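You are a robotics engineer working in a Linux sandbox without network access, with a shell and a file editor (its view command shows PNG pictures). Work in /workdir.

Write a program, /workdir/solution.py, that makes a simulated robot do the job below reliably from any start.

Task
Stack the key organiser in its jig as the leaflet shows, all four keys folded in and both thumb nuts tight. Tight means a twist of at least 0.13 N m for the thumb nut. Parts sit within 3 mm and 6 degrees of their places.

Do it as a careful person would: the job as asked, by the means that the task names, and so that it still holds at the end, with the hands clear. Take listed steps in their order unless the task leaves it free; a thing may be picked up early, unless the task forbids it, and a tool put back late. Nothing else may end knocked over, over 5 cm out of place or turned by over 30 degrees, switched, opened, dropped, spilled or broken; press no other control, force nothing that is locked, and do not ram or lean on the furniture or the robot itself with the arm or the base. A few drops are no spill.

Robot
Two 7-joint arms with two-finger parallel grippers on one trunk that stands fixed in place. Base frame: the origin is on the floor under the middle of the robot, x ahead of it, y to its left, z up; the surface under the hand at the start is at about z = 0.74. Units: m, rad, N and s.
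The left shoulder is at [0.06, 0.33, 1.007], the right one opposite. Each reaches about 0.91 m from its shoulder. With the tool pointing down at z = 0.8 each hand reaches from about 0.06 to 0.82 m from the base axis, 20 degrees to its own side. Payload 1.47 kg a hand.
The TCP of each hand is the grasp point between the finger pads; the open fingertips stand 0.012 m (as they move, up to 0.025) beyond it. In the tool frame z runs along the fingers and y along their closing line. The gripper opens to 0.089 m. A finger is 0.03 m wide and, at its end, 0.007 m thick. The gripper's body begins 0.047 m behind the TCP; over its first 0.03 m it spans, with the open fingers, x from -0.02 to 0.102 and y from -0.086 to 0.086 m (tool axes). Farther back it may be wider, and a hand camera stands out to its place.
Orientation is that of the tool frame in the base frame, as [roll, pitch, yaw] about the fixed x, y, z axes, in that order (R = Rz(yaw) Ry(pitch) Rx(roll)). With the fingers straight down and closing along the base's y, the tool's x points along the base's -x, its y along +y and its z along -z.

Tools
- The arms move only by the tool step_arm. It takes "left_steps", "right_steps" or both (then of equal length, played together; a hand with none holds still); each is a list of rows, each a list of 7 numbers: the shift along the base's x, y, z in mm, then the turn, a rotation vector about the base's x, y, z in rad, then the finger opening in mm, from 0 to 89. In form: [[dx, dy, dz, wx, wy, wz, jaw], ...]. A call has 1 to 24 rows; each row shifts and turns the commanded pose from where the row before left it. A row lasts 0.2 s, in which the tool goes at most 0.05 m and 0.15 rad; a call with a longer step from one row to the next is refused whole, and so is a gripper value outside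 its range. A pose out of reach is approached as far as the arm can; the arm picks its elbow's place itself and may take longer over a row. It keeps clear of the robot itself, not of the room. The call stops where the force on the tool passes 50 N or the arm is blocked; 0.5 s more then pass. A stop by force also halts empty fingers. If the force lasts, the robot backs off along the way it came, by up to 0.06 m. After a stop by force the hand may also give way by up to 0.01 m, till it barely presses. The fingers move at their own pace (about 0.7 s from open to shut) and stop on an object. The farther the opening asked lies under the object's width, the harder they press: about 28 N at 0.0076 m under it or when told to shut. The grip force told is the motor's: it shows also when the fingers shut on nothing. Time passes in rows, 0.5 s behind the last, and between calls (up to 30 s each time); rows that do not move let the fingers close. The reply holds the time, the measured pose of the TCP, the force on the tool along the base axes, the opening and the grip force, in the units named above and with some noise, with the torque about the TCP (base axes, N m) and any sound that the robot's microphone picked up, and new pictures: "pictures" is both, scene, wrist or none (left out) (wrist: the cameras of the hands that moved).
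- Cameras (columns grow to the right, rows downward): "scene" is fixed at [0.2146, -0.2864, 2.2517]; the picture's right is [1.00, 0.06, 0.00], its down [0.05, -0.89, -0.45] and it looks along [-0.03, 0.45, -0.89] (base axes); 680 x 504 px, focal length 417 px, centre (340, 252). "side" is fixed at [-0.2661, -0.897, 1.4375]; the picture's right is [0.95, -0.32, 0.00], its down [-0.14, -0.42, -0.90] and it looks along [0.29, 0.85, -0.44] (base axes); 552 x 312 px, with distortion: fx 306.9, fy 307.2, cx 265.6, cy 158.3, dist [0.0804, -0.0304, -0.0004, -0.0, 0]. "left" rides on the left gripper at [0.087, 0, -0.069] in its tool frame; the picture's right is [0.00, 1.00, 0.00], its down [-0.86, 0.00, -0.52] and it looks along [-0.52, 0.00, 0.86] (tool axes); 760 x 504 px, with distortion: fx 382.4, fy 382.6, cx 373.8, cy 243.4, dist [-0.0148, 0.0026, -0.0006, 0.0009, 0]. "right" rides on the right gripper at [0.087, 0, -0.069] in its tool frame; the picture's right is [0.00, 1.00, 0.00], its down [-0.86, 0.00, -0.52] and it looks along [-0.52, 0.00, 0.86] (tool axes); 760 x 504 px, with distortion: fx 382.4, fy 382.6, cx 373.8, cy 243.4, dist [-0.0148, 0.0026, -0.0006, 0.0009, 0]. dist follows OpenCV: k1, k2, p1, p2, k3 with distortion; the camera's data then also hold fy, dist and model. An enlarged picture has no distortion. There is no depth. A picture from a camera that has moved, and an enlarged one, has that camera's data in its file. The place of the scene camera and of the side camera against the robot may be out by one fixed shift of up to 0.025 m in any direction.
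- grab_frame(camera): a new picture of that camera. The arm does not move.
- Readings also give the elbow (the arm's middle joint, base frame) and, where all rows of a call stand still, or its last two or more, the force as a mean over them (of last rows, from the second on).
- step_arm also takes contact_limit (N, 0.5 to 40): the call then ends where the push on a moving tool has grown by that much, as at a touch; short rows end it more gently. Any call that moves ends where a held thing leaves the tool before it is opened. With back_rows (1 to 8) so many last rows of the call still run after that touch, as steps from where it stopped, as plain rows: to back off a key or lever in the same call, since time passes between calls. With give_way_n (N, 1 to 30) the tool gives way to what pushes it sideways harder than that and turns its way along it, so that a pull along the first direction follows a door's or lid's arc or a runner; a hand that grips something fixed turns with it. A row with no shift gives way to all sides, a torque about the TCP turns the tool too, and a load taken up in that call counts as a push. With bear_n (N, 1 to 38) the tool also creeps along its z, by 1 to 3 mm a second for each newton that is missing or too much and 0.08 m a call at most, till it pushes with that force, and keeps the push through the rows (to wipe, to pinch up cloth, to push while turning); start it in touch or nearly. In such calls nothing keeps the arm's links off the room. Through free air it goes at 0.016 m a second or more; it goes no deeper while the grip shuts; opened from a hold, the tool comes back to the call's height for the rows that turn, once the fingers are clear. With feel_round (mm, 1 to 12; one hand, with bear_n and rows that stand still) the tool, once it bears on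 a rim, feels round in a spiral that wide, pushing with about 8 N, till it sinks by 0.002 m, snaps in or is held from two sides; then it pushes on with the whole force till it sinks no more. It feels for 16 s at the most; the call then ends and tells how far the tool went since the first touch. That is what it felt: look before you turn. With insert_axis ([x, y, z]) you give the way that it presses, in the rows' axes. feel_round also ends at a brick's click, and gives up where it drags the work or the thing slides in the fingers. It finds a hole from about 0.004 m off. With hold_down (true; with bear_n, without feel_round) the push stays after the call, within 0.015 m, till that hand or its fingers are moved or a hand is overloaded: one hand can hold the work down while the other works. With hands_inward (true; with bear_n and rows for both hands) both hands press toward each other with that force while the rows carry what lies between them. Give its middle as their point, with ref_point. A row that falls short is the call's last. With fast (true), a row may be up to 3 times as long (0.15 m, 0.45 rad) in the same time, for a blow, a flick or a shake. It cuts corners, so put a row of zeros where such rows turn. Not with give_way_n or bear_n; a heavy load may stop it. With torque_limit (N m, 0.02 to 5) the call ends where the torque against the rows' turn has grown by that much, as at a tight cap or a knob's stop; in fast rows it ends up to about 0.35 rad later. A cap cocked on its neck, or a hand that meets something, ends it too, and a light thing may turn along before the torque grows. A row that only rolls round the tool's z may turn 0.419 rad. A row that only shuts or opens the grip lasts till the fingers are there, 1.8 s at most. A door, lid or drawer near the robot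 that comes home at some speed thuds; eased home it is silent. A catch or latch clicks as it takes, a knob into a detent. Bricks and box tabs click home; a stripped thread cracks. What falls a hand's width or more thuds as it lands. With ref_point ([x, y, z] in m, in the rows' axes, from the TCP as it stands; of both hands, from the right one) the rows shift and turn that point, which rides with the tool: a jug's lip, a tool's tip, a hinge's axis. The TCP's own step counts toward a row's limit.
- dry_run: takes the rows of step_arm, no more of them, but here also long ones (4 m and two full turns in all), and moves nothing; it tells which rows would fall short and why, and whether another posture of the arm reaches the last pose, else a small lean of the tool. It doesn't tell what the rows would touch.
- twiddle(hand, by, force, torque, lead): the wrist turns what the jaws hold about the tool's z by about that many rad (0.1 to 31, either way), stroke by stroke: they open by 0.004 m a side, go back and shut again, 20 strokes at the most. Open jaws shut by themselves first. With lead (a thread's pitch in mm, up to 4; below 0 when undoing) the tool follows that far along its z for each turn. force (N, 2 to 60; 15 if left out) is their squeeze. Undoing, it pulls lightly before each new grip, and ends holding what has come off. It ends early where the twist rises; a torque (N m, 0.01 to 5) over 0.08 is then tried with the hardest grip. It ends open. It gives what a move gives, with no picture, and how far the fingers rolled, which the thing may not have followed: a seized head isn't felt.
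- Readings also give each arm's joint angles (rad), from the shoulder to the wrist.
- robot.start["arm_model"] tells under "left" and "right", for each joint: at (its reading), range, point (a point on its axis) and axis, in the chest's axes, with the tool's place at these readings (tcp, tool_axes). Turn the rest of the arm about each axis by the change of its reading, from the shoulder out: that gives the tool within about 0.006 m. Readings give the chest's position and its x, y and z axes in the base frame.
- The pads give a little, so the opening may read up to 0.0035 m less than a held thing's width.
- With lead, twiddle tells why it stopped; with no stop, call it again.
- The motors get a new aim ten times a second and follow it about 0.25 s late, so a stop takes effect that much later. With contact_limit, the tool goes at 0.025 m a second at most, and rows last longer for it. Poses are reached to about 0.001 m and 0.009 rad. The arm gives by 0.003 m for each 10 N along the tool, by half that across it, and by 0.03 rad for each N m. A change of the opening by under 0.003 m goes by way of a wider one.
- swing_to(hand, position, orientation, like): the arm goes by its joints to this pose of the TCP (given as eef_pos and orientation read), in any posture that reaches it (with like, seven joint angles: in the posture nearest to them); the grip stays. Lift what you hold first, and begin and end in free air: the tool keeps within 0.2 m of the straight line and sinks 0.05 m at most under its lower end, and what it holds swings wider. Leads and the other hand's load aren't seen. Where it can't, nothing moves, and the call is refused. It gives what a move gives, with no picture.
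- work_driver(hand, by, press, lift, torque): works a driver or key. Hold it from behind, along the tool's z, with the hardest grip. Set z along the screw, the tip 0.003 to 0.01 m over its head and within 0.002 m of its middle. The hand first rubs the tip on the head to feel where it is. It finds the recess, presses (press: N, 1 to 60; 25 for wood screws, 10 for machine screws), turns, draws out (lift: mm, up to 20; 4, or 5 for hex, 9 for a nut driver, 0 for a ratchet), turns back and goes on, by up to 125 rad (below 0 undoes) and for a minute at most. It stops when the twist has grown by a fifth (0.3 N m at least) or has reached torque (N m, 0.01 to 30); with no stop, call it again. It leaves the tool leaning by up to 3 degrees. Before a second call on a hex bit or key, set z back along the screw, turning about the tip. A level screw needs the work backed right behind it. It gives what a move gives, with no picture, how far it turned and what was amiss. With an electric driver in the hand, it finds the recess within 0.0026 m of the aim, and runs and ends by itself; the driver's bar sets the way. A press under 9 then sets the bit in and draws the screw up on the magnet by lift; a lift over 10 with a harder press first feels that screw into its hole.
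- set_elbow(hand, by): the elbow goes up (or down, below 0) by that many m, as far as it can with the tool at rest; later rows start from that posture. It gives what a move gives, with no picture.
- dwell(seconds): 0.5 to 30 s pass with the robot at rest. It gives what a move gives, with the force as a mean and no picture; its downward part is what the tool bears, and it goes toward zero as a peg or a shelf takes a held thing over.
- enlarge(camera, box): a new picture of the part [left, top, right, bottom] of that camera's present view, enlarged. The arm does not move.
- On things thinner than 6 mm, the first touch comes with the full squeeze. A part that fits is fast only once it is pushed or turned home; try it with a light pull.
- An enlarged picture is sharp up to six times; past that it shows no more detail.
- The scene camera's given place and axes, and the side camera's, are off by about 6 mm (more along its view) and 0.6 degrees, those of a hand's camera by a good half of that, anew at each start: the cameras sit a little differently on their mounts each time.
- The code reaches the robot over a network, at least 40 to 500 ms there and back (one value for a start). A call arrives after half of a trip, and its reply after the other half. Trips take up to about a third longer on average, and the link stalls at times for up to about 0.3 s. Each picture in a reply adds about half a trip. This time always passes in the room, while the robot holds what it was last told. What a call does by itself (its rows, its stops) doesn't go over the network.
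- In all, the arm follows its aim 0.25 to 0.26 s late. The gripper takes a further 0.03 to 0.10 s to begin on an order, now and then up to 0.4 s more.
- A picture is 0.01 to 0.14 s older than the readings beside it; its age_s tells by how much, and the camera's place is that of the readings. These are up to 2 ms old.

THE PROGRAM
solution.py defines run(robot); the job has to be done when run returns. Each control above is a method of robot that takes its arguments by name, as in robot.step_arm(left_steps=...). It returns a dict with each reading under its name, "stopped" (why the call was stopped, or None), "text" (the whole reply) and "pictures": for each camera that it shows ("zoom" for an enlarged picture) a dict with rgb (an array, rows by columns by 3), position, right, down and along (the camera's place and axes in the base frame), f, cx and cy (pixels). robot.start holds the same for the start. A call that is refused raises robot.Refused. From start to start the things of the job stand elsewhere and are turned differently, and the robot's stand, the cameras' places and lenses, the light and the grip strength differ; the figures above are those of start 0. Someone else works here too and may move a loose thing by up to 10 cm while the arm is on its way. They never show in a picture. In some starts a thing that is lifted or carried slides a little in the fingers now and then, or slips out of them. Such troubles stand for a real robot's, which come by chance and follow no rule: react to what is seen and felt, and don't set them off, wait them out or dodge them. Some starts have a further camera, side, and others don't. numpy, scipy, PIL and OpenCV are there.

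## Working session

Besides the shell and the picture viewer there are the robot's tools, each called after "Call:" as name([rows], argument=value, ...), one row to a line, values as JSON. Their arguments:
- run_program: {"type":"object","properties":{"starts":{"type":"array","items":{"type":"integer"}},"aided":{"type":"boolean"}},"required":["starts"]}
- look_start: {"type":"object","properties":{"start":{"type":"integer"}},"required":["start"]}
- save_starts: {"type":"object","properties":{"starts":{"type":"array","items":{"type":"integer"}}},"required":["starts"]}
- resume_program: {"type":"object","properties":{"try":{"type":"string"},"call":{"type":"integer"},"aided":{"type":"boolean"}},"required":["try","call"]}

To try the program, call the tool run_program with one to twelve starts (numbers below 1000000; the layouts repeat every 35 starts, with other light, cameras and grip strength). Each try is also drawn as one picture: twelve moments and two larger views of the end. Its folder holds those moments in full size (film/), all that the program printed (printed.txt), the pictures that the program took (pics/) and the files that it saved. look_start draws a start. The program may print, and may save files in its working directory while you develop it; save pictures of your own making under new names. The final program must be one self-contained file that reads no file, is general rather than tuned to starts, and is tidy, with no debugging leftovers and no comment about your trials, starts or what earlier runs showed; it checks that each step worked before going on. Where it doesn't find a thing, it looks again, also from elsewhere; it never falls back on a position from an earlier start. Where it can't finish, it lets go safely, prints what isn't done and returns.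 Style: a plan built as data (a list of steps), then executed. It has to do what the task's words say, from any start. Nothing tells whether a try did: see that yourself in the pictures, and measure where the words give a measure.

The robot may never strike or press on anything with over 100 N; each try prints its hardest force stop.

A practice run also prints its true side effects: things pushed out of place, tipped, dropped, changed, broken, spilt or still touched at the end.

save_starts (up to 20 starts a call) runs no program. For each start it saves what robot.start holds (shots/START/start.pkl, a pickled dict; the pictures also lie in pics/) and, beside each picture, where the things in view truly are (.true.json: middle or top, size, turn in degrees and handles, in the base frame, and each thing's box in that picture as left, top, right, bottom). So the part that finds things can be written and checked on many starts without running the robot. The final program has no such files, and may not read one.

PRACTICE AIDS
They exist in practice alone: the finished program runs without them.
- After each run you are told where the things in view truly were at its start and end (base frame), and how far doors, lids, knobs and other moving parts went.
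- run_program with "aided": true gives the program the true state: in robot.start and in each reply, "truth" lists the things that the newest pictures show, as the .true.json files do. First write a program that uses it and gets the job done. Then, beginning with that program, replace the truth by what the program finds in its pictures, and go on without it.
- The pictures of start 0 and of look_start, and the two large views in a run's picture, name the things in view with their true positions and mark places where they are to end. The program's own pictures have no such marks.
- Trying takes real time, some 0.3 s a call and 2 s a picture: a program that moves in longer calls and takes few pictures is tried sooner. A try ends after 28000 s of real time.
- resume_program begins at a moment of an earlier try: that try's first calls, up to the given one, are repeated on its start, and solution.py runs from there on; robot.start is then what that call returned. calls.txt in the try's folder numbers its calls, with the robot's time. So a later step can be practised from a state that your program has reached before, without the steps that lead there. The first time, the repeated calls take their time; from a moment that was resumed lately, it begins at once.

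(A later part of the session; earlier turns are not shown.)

```bash
cd /workdir; cat src/a_geometry.py src/b_camera.py
```

```text
"""Stacks the key organiser in its jig. Lengths are in mm, poses are 4 x 4 frames."""
import contextlib
import itertools
from dataclasses import dataclass, field

import cv2
import numpy as np
from scipy import ndimage
from scipy.optimize import least_squares
from scipy.spatial.transform import Rotation

DEG = np.pi / 180


# ---------------------------------------------------------------- geometry

def shift(x=0.0, y=0.0, z=0.0):
    pose = np.eye(4)
    pose[:3, 3] = x, y, z
    return pose


def turn(x=0.0, y=0.0, z=0.0):
    pose = np.eye(4)
    pose[:3, :3] = cv2.Rodrigues(np.array([x, y, z], float))[0]
    return pose


def inverse(pose):
    return np.linalg.inv(pose)


def carry(pose, points):
    """Points given in a frame (or in a stack of frames), in that frame's parent."""
    return np.asarray(points) @ np.swapaxes(pose[..., :3, :3], -1, -2) + pose[..., None, :3, 3]


def place_of(pose):
    return pose[..., :3, 3]


def heading(pose):
    return np.arctan2(pose[..., 1, 0], pose[..., 0, 0])


def slant(pose):
    return np.arccos(np.clip(abs(pose[..., 2, 2]), 0, 1))


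def wrap(angle):
    return (angle + np.pi) % (2 * np.pi) - np.pi


def turn_between(first, second):
    return Rotation.from_matrix(second[:3, :3] @ first[:3, :3].T).as_rotvec()


def distance(first, second):
    return np.linalg.norm(place_of(first) - place_of(second), axis=-1)


def level(pose):
    return shift(*place_of(pose)) @ turn(z=heading(pose))


def raised(pose, height):
    return shift(z=height) @ pose


# ---------------------------------------------------------------- shapes

TABLE, BOARD, RIB = 740.0, 748.0, 756.0     # heights of what a part may lie on
JIG_TOP, POST_TOP, POST_SPAN = 757.0, 783.0, 45.0


def rim(length, width, radius, z, x=0.0, lower=False, step=1.5):
    """Samples of a level edge round a rounded box: place, tangent and the side it is seen from."""
    angles = (np.arange(4)[:, None] + np.linspace(0, 1, 9)).ravel() * np.pi / 2
    corners = np.repeat([[1, 1], [-1, 1], [-1, -1], [1, -1]], 9, axis=0)
    ring = corners * [length / 2 - radius, width / 2 - radius] + radius * np.c_[np.cos(angles), np.sin(angles)]
    ring, angles = np.vstack([ring, ring[:1]]), np.r_[angles, 2 * np.pi]
    run = np.r_[0, np.cumsum(np.linalg.norm(np.diff(ring, axis=0), axis=1) + 1e-9)]
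    at = np.linspace(0, run[-1], max(16, int(run[-1] / step)), endpoint=False)
    px, py, out = (np.interp(at, run, values) for values in (ring[:, 0] + x, ring[:, 1], angles))
    zero = np.zeros_like(px)
    facing = np.c_[np.cos(out), np.sin(out), zero] if lower else np.c_[zero, zero, zero + 1]
    return np.stack([np.c_[px, py, zero + z], np.c_[-np.sin(out), np.cos(out), zero], facing], axis=1)


def slab(length, width, radius, height, bevel=0.3, step=1.5):
    return np.vstack([rim(length - 2 * bevel, width - 2 * bevel, radius - bevel, height - bevel, step=step),
                      rim(length, width, radius, bevel, lower=True, step=step)])


def hole(diameter, z, x=0.0):
    return rim(diameter, diameter, diameter / 2, z, x)


def blade():
    sides = rim(30, 7.7, 0.1, 3.2, x=24.5)
    return sides[(abs(sides[:, 1, 0]) > 0.99) & (sides[:, 0, 0] > 13)]


def spots(radius, z, xs=(0.0,)):
    angles = np.arange(16) * np.pi / 8
    return np.vstack([np.c_[x + radius * np.cos(angles), radius * np.sin(angles), np.full(16, z)] for x in xs])


@dataclass(eq=False)
class Kind:
    """A kind of part. Its frame lies on its underside, in its hole (the bar's: between its holes)."""
    name: str
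    width: float
    height: float
    extent: tuple                           # from where to where it reaches along its x
    edges: np.ndarray
    face: np.ndarray                        # points on its coloured top
    hue: tuple                              # middle and half range, degrees
    saturation: tuple
    symmetry: int                           # 1: has a way round; 2: two alike; 0: round
    depth: float                            # how far the fingertips go beneath its underside
    drop: float = 1.0                       # how far it may fall to its seat


def key_kind(colour, hue, saturation):
    edges = np.vstack([rim(21.9, 21.8, 6, 3.4, x=0.85), rim(22, 22, 6.5, -0.7, x=0.85, lower=True), hole(5.7, 3.6), blade()])
    return Kind(colour + " key", 22, 5, (-10, 42), edges, spots(7, 5), hue, saturation, 1, 0.7)


def lying_nut_edges():
    parts = []
    for side in (1, -1):
        face = np.vstack([rim(18, 18, 9, 4.7), rim(18, 18, 9, 4.7, lower=True), hole(6, 4.5)])
        face = face @ turn(y=side * 90 * DEG)[:3, :3].T
        face[:, 0, 2] += 8.7
        parts.append(face)
    flanks = rim(10, 18.2, 0.1, 8.7)
    return np.vstack(parts + [flanks[abs(flanks[:, 1, 0]) > 0.99]])


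RED_KEY = key_kind("red", (4, 10), (0.3, 1))
BLUE_KEY = key_kind("blue", (220, 25), (0.3, 1))
YELLOW_KEY = key_kind("yellow", (52, 9), (0.35, 1))
GREEN_KEY = key_kind("green", (125, 35), (0.2, 1))
KEYS = RED_KEY, BLUE_KEY, YELLOW_KEY, GREEN_KEY
SPACER = Kind("spacer", 20, 3, (-10, 10), np.vstack([rim(20, 20, 10, 2.4), rim(20, 20, 10, 0.4, lower=True), hole(5.7, 2.3)]),
              spots(6.5, 3), (0, 360), (0, 0.22), 0, 1.3, 5.5)
TOP_BAR = Kind("top bar", 22, 4, (-56, 56),
               np.vstack([rim(111.6, 21.9, 6.3, 3.5, step=3), rim(112, 22, 6.5, 0.2, lower=True, step=3),
                          hole(5.9, 3.4, -45), hole(5.9, 3.4, 45)]),
               spots(7, 4, (-45, -22, 0, 22, 45)), (20, 8), (0.35, 1), 2, 4.5)
NUT = Kind("thumb nut", 18, 10, (-9, 9), np.vstack([rim(18.3, 18.3, 9.15, 9.05), rim(18, 18, 9, 0, lower=True), hole(5.55, 8.8)]),
           spots(6, 10), (52, 13.5), (0.25, 1), 0, -1.0, 4.0)
LYING_NUT = Kind("thumb nut", 18, 17.4, (-5, 5), lying_nut_edges(), spots(3.5, 16.5), NUT.hue, NUT.saturation, 2, -4.0)
HELD_NUT_EDGES = np.vstack([rim(18, 18, 9, 9.05, lower=True) * [[1], [1], [-1]], rim(18, 18, 9, 0, lower=True), hole(7, 10)])
JIG_EDGES = np.vstack([slab(170, 54, 4.5, JIG_TOP - TABLE, step=3), rim(113, 23, 0.5, JIG_TOP - TABLE, step=3)])

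LEAFLET_WIDTH, LEAFLET_LENGTH, LEAFLET_SLOPE = 420, 328, 54 * DEG       # its frame is in the middle of its foot
LEAFLET_EDGES = (rim(LEAFLET_WIDTH, LEAFLET_LENGTH, 0.5, 0, step=6) - [[0, LEAFLET_LENGTH / 2, 0], [0] * 3, [0] * 3]
                 ) @ turn(x=LEAFLET_SLOPE)[:3, :3]
LEAFLET_EDGES = LEAFLET_EDGES[LEAFLET_EDGES[:, 0, 2] < 60]


# ---------------------------------------------------------------- cameras

MOUNT = shift(87, 0, -69 - 24.7) @ turn(y=-31.1 * DEG) @ turn(z=90 * DEG)


@dataclass
class Lens:
    """What is known of a hand camera: where it sits, and the colour that it gives the table."""
    mount: np.ndarray = field(default_factory=MOUNT.copy)
    grey: np.ndarray = None


def sample(image, pixels):
    """The image's values at an array of pixel places; zero outside."""
    flat = pixels.reshape(-1, 2).astype(np.float32)
    padded = np.vstack([flat, np.zeros((-len(flat) % 1024, 2), np.float32)]).reshape(-1, 1024, 2)
    values = cv2.remap(image, padded, None, cv2.INTER_LINEAR)
    return values.reshape(-1, *image.shape[2:])[:len(flat)].reshape(pixels.shape[:-1] + image.shape[2:])


class View:
    """A picture of a hand camera with the pose that the hand had."""

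    def __init__(self, picture, pose, gap, lens):
        self.rgb = np.asarray(picture["rgb"], np.float32)
        self.pose, self.lens = pose, lens
        self.focal = np.array([picture["f"], picture.get("fy", picture["f"])])
        self.centre = np.array([picture["cx"], picture["cy"]]) - 0.5
        self.distortion = picture.get("dist", [0.0] * 5)
        self.clear = self.past_fingers(gap)
        smooth = cv2.GaussianBlur(self.rgb, (0, 0), 0.8)
        level = 8 * (cv2.GaussianBlur(self.rgb.max(axis=2), (0, 0), 6)[..., None] + 15)
        across, down = (cv2.Sobel(smooth, cv2.CV_32F, *way) / level for way in ((1, 0), (0, 1)))
        self.tensor = np.dstack([(a * b).sum(axis=2) for a, b in ((across, across), (across, down), (down, down))])

    @property
    def camera(self):
        return self.pose @ self.lens.mount

    def project(self, points):
        seen = (points - place_of(self.camera)) @ self.camera[:3, :3]
        depth = np.maximum(seen[..., 2], 1e-3)
        x, y = np.clip(seen[..., 0] / depth, -2, 2), np.clip(seen[..., 1] / depth, -2, 2)
        k1, k2, p1, p2, k3 = self.distortion
        r2 = x * x + y * y
        gain = 1 + r2 * (k1 + r2 * (k2 + r2 * k3))
        bent = np.stack([x * gain + 2 * p1 * x * y + p2 * (r2 + 2 * x * x),
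                         y * gain + 2 * p2 * x * y + p1 * (r2 + 2 * y * y)], axis=-1)
        return bent * self.focal + self.centre

    def past_fingers(self, gap):
        """One where the picture shows the room, zero at its border and on the fingers."""
        clear = np.zeros(self.rgb.shape[:2], np.float32)
        clear[3:-3, 3:-3] = 1
        half, drawn_back = gap / 2, shift(z=-12.5 * (gap / 89) ** 3.5)
        links = [(16, half - 0.5, half + 9, 1, -20), (17, half - 0.5, half + 15, -14, -50), (22, half + 2, half + 26, -36, -58),
                 (24, 8, 66, -66, -74)]
        for side in (1, -1):
            boxes = [np.array(list(itertools.product((-x, x), (side * inner, side * outer), (low, high))), float)
                     for x, inner, outer, low, high in links]
            for solid in (boxes[0], boxes[1], np.vstack(boxes[2:])):
                pixels = self.project(carry(self.pose @ drawn_back, solid)).round().astype(np.int32)
                cv2.fillConvexPoly(clear, cv2.convexHull(pixels), 0)
        return clear

    def colours(self, points):
        """Hue (degrees), saturation and brightness (the table's is one) at points, and which are in sight."""
        pixels = self.project(points)
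        grey = np.full(3, 150.0) if self.lens.grey is None else self.lens.grey
        rgb = (sample(self.rgb, pixels) / grey).astype(np.float32)
        hsv = cv2.cvtColor(rgb.reshape(1, -1, 3), cv2.COLOR_RGB2HSV).reshape(rgb.shape)
        hsv[..., 0] -= 14 * (hsv[..., 1] - 0.6)             # warm colours turn yellower as they deepen in shade
        return hsv, sample(self.clear, pixels) > 0.5

    def sharpness(self, pixels, normals):
        """How steeply the colour changes along the normals."""
        xx, xy, yy = np.moveaxis(sample(self.tensor, pixels), -1, 0)
        nx, ny = normals[..., 0], normals[..., 1]
        return np.sqrt(np.maximum(xx * nx * nx + 2 * xy * nx * ny + yy * ny * ny, 0))

    def trace(self, edges, poses):
        """Where the edges fall in the picture: pixels, normals, and whether each is in sight."""
        points = carry(poses, edges[:, 0])
        pixels = self.project(points)
        along = self.project(carry(poses, edges[:, 0] + 0.1 * edges[:, 1])) - pixels
        normals = along[..., ::-1] * [1, -1] / (np.linalg.norm(along, axis=-1, keepdims=True) + 1e-9)
        facing = edges[:, 2] @ np.swapaxes(poses[..., :3, :3], -1, -2)
        ray = place_of(self.camera) - points
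        faces = np.sum(facing * ray, axis=-1) > 0.15 * np.linalg.norm(ray, axis=-1)
        return pixels, normals, faces & (sample(self.clear, pixels) > 0.5)


# ---------------------------------------------------------------- fitting shapes to pictures

FAINT = 0.04                                # the sharpness of an edge that is just seen


def agreement(views, edges, poses):
    """For each pose, the share of the shape's edges that the pictures show (0 to 1)."""
    total = count = 0
    for view in views:
        pixels, normals, seen = view.trace(edges, poses)
        across = view.sharpness(pixels, normals)
        clean = np.maximum(across - view.sharpness(pixels, normals[..., ::-1] * [1, -1]), 0)
        total = total + np.sum(seen * clean / (clean + FAINT), axis=-1)
        count = count + np.maximum(seen.sum(axis=-1), 0.3 * len(edges))
    return total / count


def find_edges(view, edges, pose, reach):
    """The picture's edges nearest to the shape's: shape points, pixels, normals, weights."""
    pixels, normals, seen = view.trace(edges, pose)
    pixels, normals, points = pixels[seen], normals[seen], edges[seen, 0]
    if not len(points):
        return points, pixels, normals, np.zeros(0)
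    steps = np.arange(-reach - 1, reach + 1.1)
    profile = view.sharpness(pixels[:, None] + steps[:, None] * normals[:, None], normals[:, None])
    before, here, after = profile[:, :-2], profile[:, 1:-1], profile[:, 2:]
    merit = here * (here >= before) * (here >= after) * np.exp(-0.5 * (steps[1:-1] / reach) ** 2)
    row, best = np.arange(len(points)), merit.argmax(axis=1)
    a, b, c = before[row, best], here[row, best], after[row, best]
    offset = steps[best + 1] + np.clip(0.5 * (a - c) / np.minimum(a - 2 * b + c, -1e-9), -0.5, 0.5)
    return points, pixels + offset[:, None] * normals, normals, (merit[row, best] > 0) * b * b / (b * b + FAINT ** 2)


def adjust(views, edges, pose_for, spread, starts=None, reaches=(3, 2, 2)):
    """Fits the unknowns of pose_for, which are about zero within spread, to the pictures' edges."""
    spread = np.asarray(spread, float)
    unknowns = np.zeros(len(spread))
    for reach in reaches:
        poses = starts or [pose_for(unknowns * spread)] * len(views)
        found = [find_edges(view, edges, pose, reach) for view, pose in zip(views, poses)]

        def misfit(scaled):
            pose = pose_for(scaled * spread)
            gaps = [weights * np.sum((view.project(carry(pose, points)) - pixels) * normals, axis=1)
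                    for view, (points, pixels, normals, weights) in zip(views, found)]
            gaps = np.concatenate(gaps)
            return np.r_[gaps / (1 + (gaps / 0.7) ** 2) ** 0.25, 2 * scaled]

        unknowns, starts = least_squares(misfit, unknowns, max_nfev=25, xtol=1e-4).x, None
    return pose_for(unknowns * spread)


def nudged(pose, by):
    """The pose shifted and turned along its own axes."""
    return pose @ shift(*by[:3]) @ turn(*by[3:6])


def spread_round(pose, span, step, yaws=(0.0,), lifts=(0.0,)):
    """A stack of poses on a grid round a pose."""
    steps = np.arange(-round(span / step), round(span / step) + 1) * step
    offsets = np.array(list(itertools.product(steps, steps, lifts)))
    poses = np.repeat([pose @ turn(z=yaw) for yaw in yaws], len(offsets), axis=0)
    poses[:, :3, 3] += np.tile(offsets, (len(yaws), 1))
    return poses


def best_of(views, edges, poses):
    return poses[np.argmax(agreement(views, edges, poses))]
```

```bash
cd /workdir; cat src/c_hand.py src/d_find.py
```

```text
# ---------------------------------------------------------------- hands

TIP = 24.7                                  # fingertips beyond the TCP
TO_TCP = shift(z=-TIP)
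DOWN = np.diag([-1.0, 1.0, -1.0, 1.0])
ARM_LENGTH, WRIST_OFFSET, WRIST_TO_TIP = 648.5, 76.0, 271.5
STILL = 2                                   # rows that let an arm come to rest


def hand_pose(place, yaw, lean=(0.0, 0.0)):
    """Fingertips at a place, pointing down, with the wrist tipped towards lean."""
    return shift(*place) @ turn(-lean[1], lean[0]) @ turn(z=yaw) @ DOWN


def yaw_and_lean(pose):
    up = -pose[:3, 2]
    lean = up[:2] / np.sinc(np.arccos(np.clip(up[2], -1, 1)) / np.pi)
    return heading(turn(lean[1], -lean[0]) @ pose @ DOWN), lean


class Hand:
    """One arm. Its pose is that of the point between the fingertips."""

    def __init__(self, robot, side):
        self.robot, self.side = robot, side
        self.sign = 1 if side == "left" else -1
        self.shoulder = np.array([60.0, 330.0 * self.sign, 1007.0])
        self.rest = hand_pose((480, 560 * self.sign, 990), np.pi)
        self.read(robot.start)
        self.aim, self.jaw, self.lens = self.pose, 89.0, Lens()

    def read(self, reply):
        self.reply = reply
        tcp = shift(*1000 * np.array(reply[self.side + "_eef_pos"]))
        tcp[:3, :3] = Rotation.from_euler("xyz", reply[self.side + "_orientation"]).as_matrix()
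        self.pose = tcp @ shift(z=TIP)
        self.gap = 1000 * reply[self.side + "_finger_gap"]
        joints = reply[self.side + "_joint angles"]
        self.twist = abs(joints[0] + self.sign * self.bearing(self.pose))   # how far the shoulder faces away from the hand
        self.roll = joints[6] + np.pi

    def spare_reach(self, pose):
        """How much farther the arm could stretch at this pose."""
        axis = pose[..., :3, 2]
        arm = place_of(pose) - WRIST_TO_TIP * axis - self.shoulder
        along = np.sum(arm * axis, axis=-1)
        across = np.sqrt(np.maximum(np.sum(arm * arm, axis=-1) - along ** 2, 0))
        return ARM_LENGTH - np.hypot(across - WRIST_OFFSET, along)

    def bearing(self, pose):
        offset = place_of(pose) - self.shoulder
        return np.arctan2(offset[..., 1], offset[..., 0])

    def roll_at(self, pose):
        """The last joint's angle at this pose; its stops lie near zero and a full turn."""
        yaw = np.arctan2(-pose[..., 0, 1] - pose[..., 1, 0], pose[..., 1, 1] - pose[..., 0, 0])
        return self.sign * (yaw - self.bearing(pose)) % (2 * np.pi)

    def within_reach(self, poses, spare):
        """The poses tipped towards the shoulder as far as the reach needs, and by what angle."""
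        bearing = self.bearing(poses)
        axis = np.stack([np.sin(bearing), -np.cos(bearing), 0 * bearing], axis=-1)
        tipped, angle = poses.copy(), np.zeros(np.shape(bearing))
        for _ in range(4):
            angle = np.clip(angle + (spare - self.spare_reach(tipped)) / WRIST_TO_TIP, 0, 40 * DEG)
            tipped[..., :3, :3] = Rotation.from_rotvec(axis * angle[..., None]).as_matrix() @ poses[..., :3, :3]
        return tipped, angle

    def line(self, start, end, stride, roll=None):
        """Poses from start to end, with the wrist turning the way that its stops allow."""
        first = self.roll_at(start)
        if roll is not None:
            first = roll + wrap(first - roll)
        spin = self.sign * (self.roll_at(end) - first) + wrap(self.bearing(end) - self.bearing(start))
        (yaw, lean), (_, end_lean) = yaw_and_lean(start), yaw_and_lean(end)
        if distance(start, end) < 60 and np.linalg.norm(turn_between(start, end)) < 0.2 and abs(spin) < np.pi:
            spin = wrap(spin)
        angle = abs(spin) + np.linalg.norm(end_lean - lean)
        count = int(max(distance(start, end) / stride, angle / 0.14)) + 1
        return [hand_pose(place_of(start) * (1 - t) + place_of(end) * t, yaw + spin * t,
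                          lean * (1 - t) + end_lean * t) for t in np.arange(1, count + 1) / count]

    def follow(self, path, **options):
        """Runs through the poses. Returns why the arm stopped, if it did."""
        for first in range(0, len(path), 24):
            tcps = [pose @ TO_TCP for pose in [self.aim] + path[first:first + 24]]
            rows = [[*map(float, place_of(b) - place_of(a)), *map(float, turn_between(a, b)), float(self.jaw)]
                    for a, b in zip(tcps, tcps[1:])]
            self.read(self.robot.step_arm(**{self.side + "_steps": rows}, **options))
            if self.reply["stopped"]:
                self.aim = self.pose
                return self.reply["stopped"]
            self.aim = path[first:first + 24][-1]
        return None

    def move(self, *targets, stride=40.0, **options):
        """Goes through free air by way of the targets, pausing at one that comes twice, and comes to rest."""
        path, start, roll = [], self.aim, self.roll
        for target in targets:
            path += self.line(start, target, stride, roll)
            start, roll = target, None
        return self.follow(path + [start] * STILL, **options) or self.settle()

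    def settle(self):
        """Waits till a lagging arm is at rest, and learns from where it is what it takes its aim to be."""
        before = self.aim
        for _ in range(6):
            if distance(before, self.pose) < 1.5 and np.linalg.norm(turn_between(before, self.pose)) < 0.015:
                break
            before = self.pose
            self.follow([self.aim] * 2 * STILL)
        error = place_of(self.pose) - place_of(self.aim)
        astray = np.linalg.norm(error) > 3 or np.linalg.norm(turn_between(self.aim, self.pose)) > 0.03
        self.aim = self.pose if astray else shift(*error / 2) @ self.aim

    def unwind(self):
        """Swings the elbow back on top; a twisted arm runs into the stop of its first joint."""
        tcp = self.aim @ TO_TCP
        posture = [-self.sign * float(self.bearing(tcp)), 0, 0, 2, 0, 1, float(self.roll_at(self.aim)) - np.pi]
        with contextlib.suppress(self.robot.Refused):
            self.read(self.robot.swing_to(hand=self.side, position=(place_of(tcp) / 1000).tolist(), like=posture,
                                          orientation=Rotation.from_matrix(tcp[:3, :3]).as_euler("xyz").tolist()))
            self.settle()

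    def home_in(self, target):
        """Corrects the aim till the hand stands right over or at the target."""
        for _ in range(6):
            error, twist = (target - self.pose)[:2, 3], turn_between(self.pose, target)[2]
            if np.hypot(np.linalg.norm(error), POST_SPAN * twist) < 0.55:
                break
            place = place_of(self.aim)
            self.follow([shift(*0.7 * error) @ shift(*place) @ turn(z=0.7 * twist) @ shift(*-place) @ self.aim] * STILL)

    def lower(self, height, limit=3.0):
        """Goes gently straight down to a height. Returns whether it touched something on the way."""
        for _ in range(3):
            start, drop = self.aim, self.pose[2, 3] - height
            if drop < 0.5:
                break
            if self.follow(self.line(start, raised(start, -drop), 2.0), contact_limit=limit):
                self.aim = raised(start, self.pose[2, 3] - start[2, 3])
                return True
        return False

    def feel(self, radius, force):
        """Feels for the hole with what the hand holds. Returns how far it sank."""
        before = self.pose[2, 3]
        self.follow([self.aim] * 2, bear_n=force, feel_round=radius, insert_axis=[0, 0, -1])
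        self.aim = self.pose
        return before - self.pose[2, 3]

    def set_jaw(self, opening):
        self.jaw = opening
        self.follow([self.aim])

    def release(self, opening):
        """Takes the push off what it holds, and lets go."""
        push = self.reply[self.side + "_wrist_force"][2]
        if push > 2:
            self.follow([raised(self.aim, min(0.3 * push, 2.5))])
        self.set_jaw(opening)

    def look(self):
        self.follow([self.aim], pictures="wrist")
        return View(self.reply["pictures"][self.side], self.pose, self.gap, self.lens)


# ---------------------------------------------------------------- finding things

SHADE = 5.0                                 # how far hues change in the shade of a hand, degrees


def ramp(value, zero, one):
    return np.clip((value - zero) / (one - zero), 0, 1)


def woodiness(hsv, tolerance):
    hue, saturation, bright = np.moveaxis(hsv, -1, 0)
    return ramp(abs(hue - 34), tolerance + 3, tolerance) * ramp(saturation, 0.15, 0.25) * ramp(bright, 0.15, 0.25)


def likeness(kind, hsv, slack=0.0):
    """How well colours suit a kind of part (0 to 1), with some slack in the hue."""
    hue, saturation, bright = np.moveaxis(hsv, -1, 0)
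    (middle, half), (low, high) = kind.hue, kind.saturation
    off = abs((hue - middle + 180) % 360 - 180) - slack
    return (ramp(off, half + 1.5, half - 1.5) * ramp(saturation, low - 0.08, low) * ramp(saturation, high + 0.2, high)
            * ramp(bright, 0.08, 0.16))


def level_grid(frame, xs, ys, z):
    """Points of a level grid in a frame; rows run along its x."""
    x, y = np.meshgrid(xs, ys, indexing="ij")
    return carry(frame, np.dstack([x, y, np.full(x.shape, z - frame[2, 3])]))


def box_filter(image, length, width, angle):
    """The mean of an image over a turned box round each pixel."""
    size = int(np.hypot(length, width) / 2) + 1
    x, y = np.mgrid[-size:size + 1, -size:size + 1]
    along, across = x * np.cos(angle) + y * np.sin(angle), y * np.cos(angle) - x * np.sin(angle)
    kernel = ramp(abs(along), length / 2 + 0.5, length / 2 - 0.5) * ramp(abs(across), width / 2 + 0.5, width / 2 - 0.5)
    return cv2.filter2D(image.astype(np.float32), -1, kernel / kernel.sum(), borderType=cv2.BORDER_CONSTANT)


def spot_jig(view):
    """The jig's pose, if the picture shows its wooden frame round the dark bottom bar."""
    cell = 3.0
    grid = level_grid(np.eye(4), np.arange(100, 1000, cell), np.arange(-900, 900, cell), JIG_TOP)
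    hsv, seen = view.colours(grid)
    wood = woodiness(hsv, 12) * seen
    dark = (1 - wood) * ramp(hsv[..., 1] * hsv[..., 2], 0.35, 0.2) * seen
    peaks = []
    for angle in np.arange(0, 180, 5) * DEG:
        inner, outer = (box_filter(wood, length / cell, width / cell, angle) for length, width in ((122, 32), (164, 48)))
        frame = (outer * 164 * 48 - inner * 122 * 32) / (164 * 48 - 122 * 32)
        score = np.minimum(frame, box_filter(dark, 106 / cell, 17 / cell, angle))
        at = np.unravel_index(score.argmax(), score.shape)
        peaks.append((score[at], angle, at))
    score, angle, at = max(peaks)
    if score < 0.65:
        return None
    rough = shift(*grid[at][:2], TABLE) @ turn(z=angle)
    pose = best_of([view], JIG_EDGES[::3], spread_round(rough, 5, 1.0, np.arange(-4, 5) * DEG))
    pose = adjust([view], JIG_EDGES, lambda by: nudged(pose, by), [3, 3, 5, 0.01, 0.01, 0.03])
    corners = carry(pose, [[x, y, JIG_TOP - TABLE] for x in (-80, 0, 80) for y in (-25, 25)])
    if agreement([view], JIG_EDGES, pose) < 0.4 or not view.colours(corners)[1].all():
        return None
    angle = heading(pose)
    if np.cos(angle - np.arctan2(pose[1, 3], pose[0, 3]) - 90 * DEG) < 0:
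        angle += np.pi
    return shift(pose[0, 3], pose[1, 3], TABLE) @ turn(z=angle)


def spot_leaflet(views, jig):
    """The pose of the leaflet that leans behind the jig: first the line of its foot, then its ends."""
    foot = LEAFLET_EDGES[:, 0, 2] < 0.1
    lines = np.array([jig @ shift(y=-y) @ turn(z=yaw * DEG) for y in np.arange(60, 220, 1.5) for yaw in np.arange(-12, 12, 0.5)])
    line = best_of(views, LEAFLET_EDGES[foot], lines)
    poses = np.array([line @ shift(x, y) for x in np.arange(-150, 150, 1.0) for y in (0, 3, 6)])
    return best_of(views, LEAFLET_EDGES[~foot], poses)


def calibrate(views, jig, jig_spread):
    """Fits a hand camera's mount, and the jig's pose, to pictures of the jig. Returns the latter."""
    lens = views[0].lens
    starts = []
    for view in views:
        rough = best_of([view], JIG_EDGES[::3], spread_round(jig, 12, 1.0, np.array([-1.0, 0.0, 1.0]) * DEG))
        starts.append(adjust([view], JIG_EDGES, lambda by: nudged(rough, by), [3, 3, 4, 0.01, 0.01, 0.03], reaches=(5, 3)))

    def pose_for(by):
        lens.mount = nudged(MOUNT, by)
        return jig @ shift(by[6], by[7]) @ turn(z=by[8])

    spread = [4, 4, 4, 0.008, 0.008, 0.008, jig_spread, jig_spread, jig_spread / 200]
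    return adjust(views, JIG_EDGES, pose_for, spread, starts)


def table_grey(view, jig):
    """The colour of the bare table round the jig in a picture."""
    pixels = view.project(level_grid(jig, np.arange(-150, 150, 4.0), np.arange(-60, 150, 4.0), TABLE))
    rgb = sample(view.rgb, pixels)[sample(view.clear, pixels) > 0.5]
    rgb = rgb[(rgb.min(axis=1) > 40) & (rgb.max(axis=1) < 1.4 * rgb.min(axis=1))]
    return np.median(rgb, axis=0)


def evidence(view, kind, pose):
    """How well one picture shows a part at a pose (0 to 1); None if it doesn't cover the place."""
    hsv, seen = view.colours(carry(pose, kind.face))
    if seen.mean() < 0.4:
        return None
    return float(agreement([view], kind.edges, pose) * ramp(likeness(kind, hsv)[seen].mean(), 0.1, 0.6))


def colour_spots(view, kind, frame, xs, ys):
    """Poses at which a picture shows a patch of a part's colour and size, on a level grid in a frame."""
    cell, grid = xs[1] - xs[0], level_grid(frame, xs, ys, RIB)
    hsv, seen = view.colours(grid)
    like = likeness(kind, hsv) * seen
    if kind is SPACER:
        white = hsv[..., 2] * (1 - hsv[..., 1])
        around = ndimage.percentile_filter(white[::2, ::2], 45, size=int(20 / cell))
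        like = like * ramp(white / (cv2.resize(around, white.shape[::-1]) + 0.05), 1.1, 1.3)
    long = kind is TOP_BAR
    angles = np.arange(0, 180, 5) * DEG if long else [0.0]
    inner = np.array([110, 19] if long else [0.8 * kind.width] * 2) / cell
    outer = inner + 24 / cell
    share = inner.prod() / outer.prod()
    scores = np.array([(box_filter(like, *inner, angle) - box_filter(like, *outer, angle)) / (1 - share) for angle in angles])
    score, found = scores.max(axis=0), []
    for _ in range(14):
        at = np.unravel_index(score.argmax(), score.shape)
        if score[at] < 0.22:
            break
        angle = heading(frame) + angles[scores[:, at[0], at[1]].argmax()]
        found.append(shift(*grid[at][:2], RIB - kind.height) @ turn(z=angle))
        score[np.linalg.norm(grid - grid[at], axis=-1) < (80 if long else 16)] = 0
    return found


def fit_lying(views, kind, pose, rise=0.0, tilt=0.0):
    """Refines the pose of a part that lies about there, with its height and tilt free by so much."""
    spread = [3, 3, rise, tilt, tilt, 0.2 * bool(kind.symmetry)]
    return adjust(views, kind.edges, lambda by: nudged(pose, by), spread)


def fit_resting(views, kind, pose):
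    """Fits a part's height too; unless it is high up, it lies on the table, a board or a rib."""
    free = fit_lying(views, kind, pose, rise=5)
    if free[2, 3] > RIB + 3:
        return free
    supports = sorted((TABLE, BOARD, RIB), key=lambda z: abs(z - free[2, 3]))[:2]
    fits = [fit_lying(views, kind, guess) for guess in along_sight(views[-1], kind, free[None], supports)]
    return best_of(views, kind.edges, np.array(fits))


def along_sight(view, kind, poses, heights):
    """The poses slid along a camera's lines of sight to other heights."""
    ray = place_of(poses) + [0, 0, kind.height] - place_of(view.camera)
    slid = np.repeat(poses[None], len(heights), axis=0)
    slid[..., :3, 3] += ray * ((np.asarray(heights)[:, None] - poses[:, 2, 3]) / ray[:, 2])[..., None]
    return slid.reshape(-1, 4, 4)


def right_way_round(views, kind, pose):
    """A key's square head fits four ways: the blade tells which."""
    if kind.symmetry != 1:
        return pose
    ways = np.array([pose @ turn(z=(quarter + off) * DEG) for quarter in range(0, 360, 90) for off in range(-8, 9, 2)])
    return ways[np.argmax(agreement(views, blade(), ways) + agreement(views, kind.edges, ways))]


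def certainty(views, kind, pose):
    """How surely the pictures show a part at a pose (0 to 1); None if none of them covers the place."""
    shown = sorted((value for value in (evidence(view, kind, pose) for view in views) if value is not None), reverse=True)
    if not shown:
        return None
    alone = 0.6 * shown[0]                  # counts for a second picture where there is none, or one plain sight is enough
    return (shown[0] + max((shown + [alone])[1], alone * ramp(shown[0], 0.6, 0.8))) / 2


def sight(views, kind, frame, xs, ys):
    """Possible poses of parts of a kind, each with its certainty."""
    found = []
    yaws = {TOP_BAR: np.arange(-4, 5, 2), LYING_NUT: np.arange(0, 180, 12)}.get(
        kind, np.arange(0, 90, 10) if kind.symmetry else np.zeros(1)) * DEG
    for view in views:
        for guess in colour_spots(view, kind, frame, xs, ys):
            tops = view.project(np.array([place_of(pose) for _, pose in [(0, guess)] + found]) + [0, 0, kind.height])
            if any(sure > 0.72 and np.linalg.norm(top - tops[0]) < 8 for (sure, _), top in zip(found, tops[1:])):
                continue
            rough = best_of([view], kind.edges[::2], spread_round(guess, 4 if kind.symmetry else 6, 1.0, yaws))
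            if agreement([view], kind.edges, rough) < 0.3:
                continue
            poses = along_sight(view, kind, spread_round(rough, 1.5, 0.75), np.arange(TABLE, 785, 4))
            pose = fit_resting(views, kind, right_way_round(views, kind, best_of(views, kind.edges, poses)))
            sure = certainty(views, kind, pose) or 0.0
            found.append((sure, pose))
            if 0.45 < sure < 0.78:
                leaning = fit_lying(views, kind, pose, rise=3, tilt=0.3)
                if slant(leaning) > 8 * DEG:
                    found.append(((certainty(views, kind, leaning) or 0.0) - 0.03, leaning))
    return found


def find_near(views, kind, pose):
    """How well close pictures show a part that should lie about there (0 to 1), and its pose.

    It is taken to rest as was thought, unless another height, or else a tilt, fits plainly better."""
    view, middle = views[-1], shift(z=kind.height / 2)
    yaws = np.array(range(0, 180, 9) if kind is LYING_NUT else range(-12, 13, 3) if kind.symmetry else [0]) * DEG
    rough = right_way_round([view], kind, best_of([view], kind.edges[::2], spread_round(pose, 5, 1.0, yaws)))
    heights = along_sight(view, kind, spread_round(level(rough), 0.5, 0.5), pose[2, 3] + np.arange(-16, 17, 4))
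    fits = [fit_lying(views, kind, rough), fit_resting(views, kind, best_of(views, kind.edges, heights))]
    if agreement(views, kind.edges, np.array(fits)).max() < 0.68 and kind is not LYING_NUT:
        tilts = [turn(*tilt * np.array([np.cos(way), np.sin(way)])) for tilt in np.arange(10, 51, 10) * DEG
                 for way in np.arange(0, 360, 30) * DEG]
        tilted = np.vstack([spread_round(level(rough) @ middle @ tilt @ inverse(middle), 3, 1.5) for tilt in tilts])
        fits.append(fit_lying(views, kind, best_of([view], kind.edges[::2], tilted), rise=4, tilt=0.1))
    merit = agreement(views, kind.edges, np.array(fits)) - np.array([0, 0.09, 0.1])[:len(fits)]
    pose = fits[merit.argmax()]
    hsv, _ = view.colours(carry(pose, kind.face))
    like = likeness(kind, hsv, SHADE).mean()
    mistaken = like < 0.1 or kind in KEYS and max(likeness(key, hsv).mean() for key in KEYS) > like + 0.4
    return merit.max() * (not mistaken), pose


def grain(view, pose):
    """The direction of a board's grain round a pose; its ribs run that way."""
    steps = np.arange(-35, 35, 0.5)
    hsv, seen = view.colours(level_grid(shift(*place_of(pose)), steps, steps, BOARD))
    wood = ndimage.binary_erosion(seen & (woodiness(hsv, 14) > 0.5), iterations=5)
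    fine = ndimage.gaussian_laplace(np.log(hsv[..., 2] + 0.02), 1.5)
    along_x, along_y = np.gradient(fine)
    slope = (along_x + 1j * along_y)[wood]
    return np.angle(np.sum(slope ** 2 / (abs(slope) ** 2 + 1e-12))) / 2 + 90 * DEG


def find_held(view, kind, pose):
    """The pose of a held part, which may have slid along the pads and tipped between them; None if it isn't seen."""
    edges = HELD_NUT_EDGES if kind is NUT else kind.edges
    moves = np.array(list(itertools.product(range(-10, 11), range(-5, 6), range(-30, 31, 6))), float)
    poses = np.array([pose @ shift(x, 0, z) @ turn(y=pitch * DEG) for x, z, pitch in moves])
    merit = agreement([view], edges, poses) * (1 - 0.1 * np.tanh(np.linalg.norm(moves / [3, 3, 6], axis=1)))
    tops = place_of(inverse(view.pose) @ poses @ shift(z=kind.height))
    rough, spin = poses[np.argmax(merit * (tops[:, 2] < 0.5))], 0.03 * bool(kind.symmetry)
    fits = [adjust([view], edges, lambda by: nudged(pose, by), [0.7, 0.5, 0.3, 0, 0, spin]),
            adjust([view], edges, lambda by: nudged(rough, by), [1.5, 0.5, 1.5, 0, 0.02, spin])]
    stayed, slid = agreement([view], edges, np.array(fits))
    return fits[int(slid > stayed + 0.03)] if max(stayed, slid) > 0.25 else None


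def find_swung(view, kind, seat):
    """The pose of a key that lies on its seat, whichever way it has swung round the post."""
    poses = spread_round(seat, 0.8, 0.8, np.arange(-100, 100, 0.5) * DEG)
    pose = poses[np.argmax(agreement([view], blade(), poses) + agreement([view], kind.edges, poses))]
    return adjust([view], kind.edges, lambda by: nudged(pose, by), [0.5, 0.5, 0, 0, 0, 0.03])


def find_on_post(view, kind, seat):
    """The pose of a part on its post: at the seat unless it is plainly higher or cocked; None if it isn't there."""
    yaws = {0: [0], 1: range(-12, 13, 2), 2: [-1, 0, 1]}[kind.symmetry]
    play, lowest = (0.5, 2.0) if kind is NUT else (1.2, 4.0)
    tilts = [turn(y=pitch * DEG) for pitch in (0, -7, 7, -14, 14)] + [turn(x=roll * DEG) for roll in (-10, 10)]
    lifts = np.arange(lowest, POST_TOP + 1.5 - seat[2, 3])
    seated = spread_round(seat, play, play / 3, np.multiply(yaws, DEG))
    higher = np.vstack([spread_round(seat @ tilt, 0.8 * play, 0.8 * play, lifts=lifts) for tilt in tilts])
    poses = np.vstack([seated, higher])
    merit = agreement([view], kind.edges, poses) - 0.05 * (np.arange(len(poses)) >= len(seated))
    hsv, _ = view.colours(carry(poses[merit.argmax()], kind.face))
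    return poses[merit.argmax()] if merit.max() > 0.33 and likeness(kind, hsv, SHADE).mean() > 0.15 else None
```

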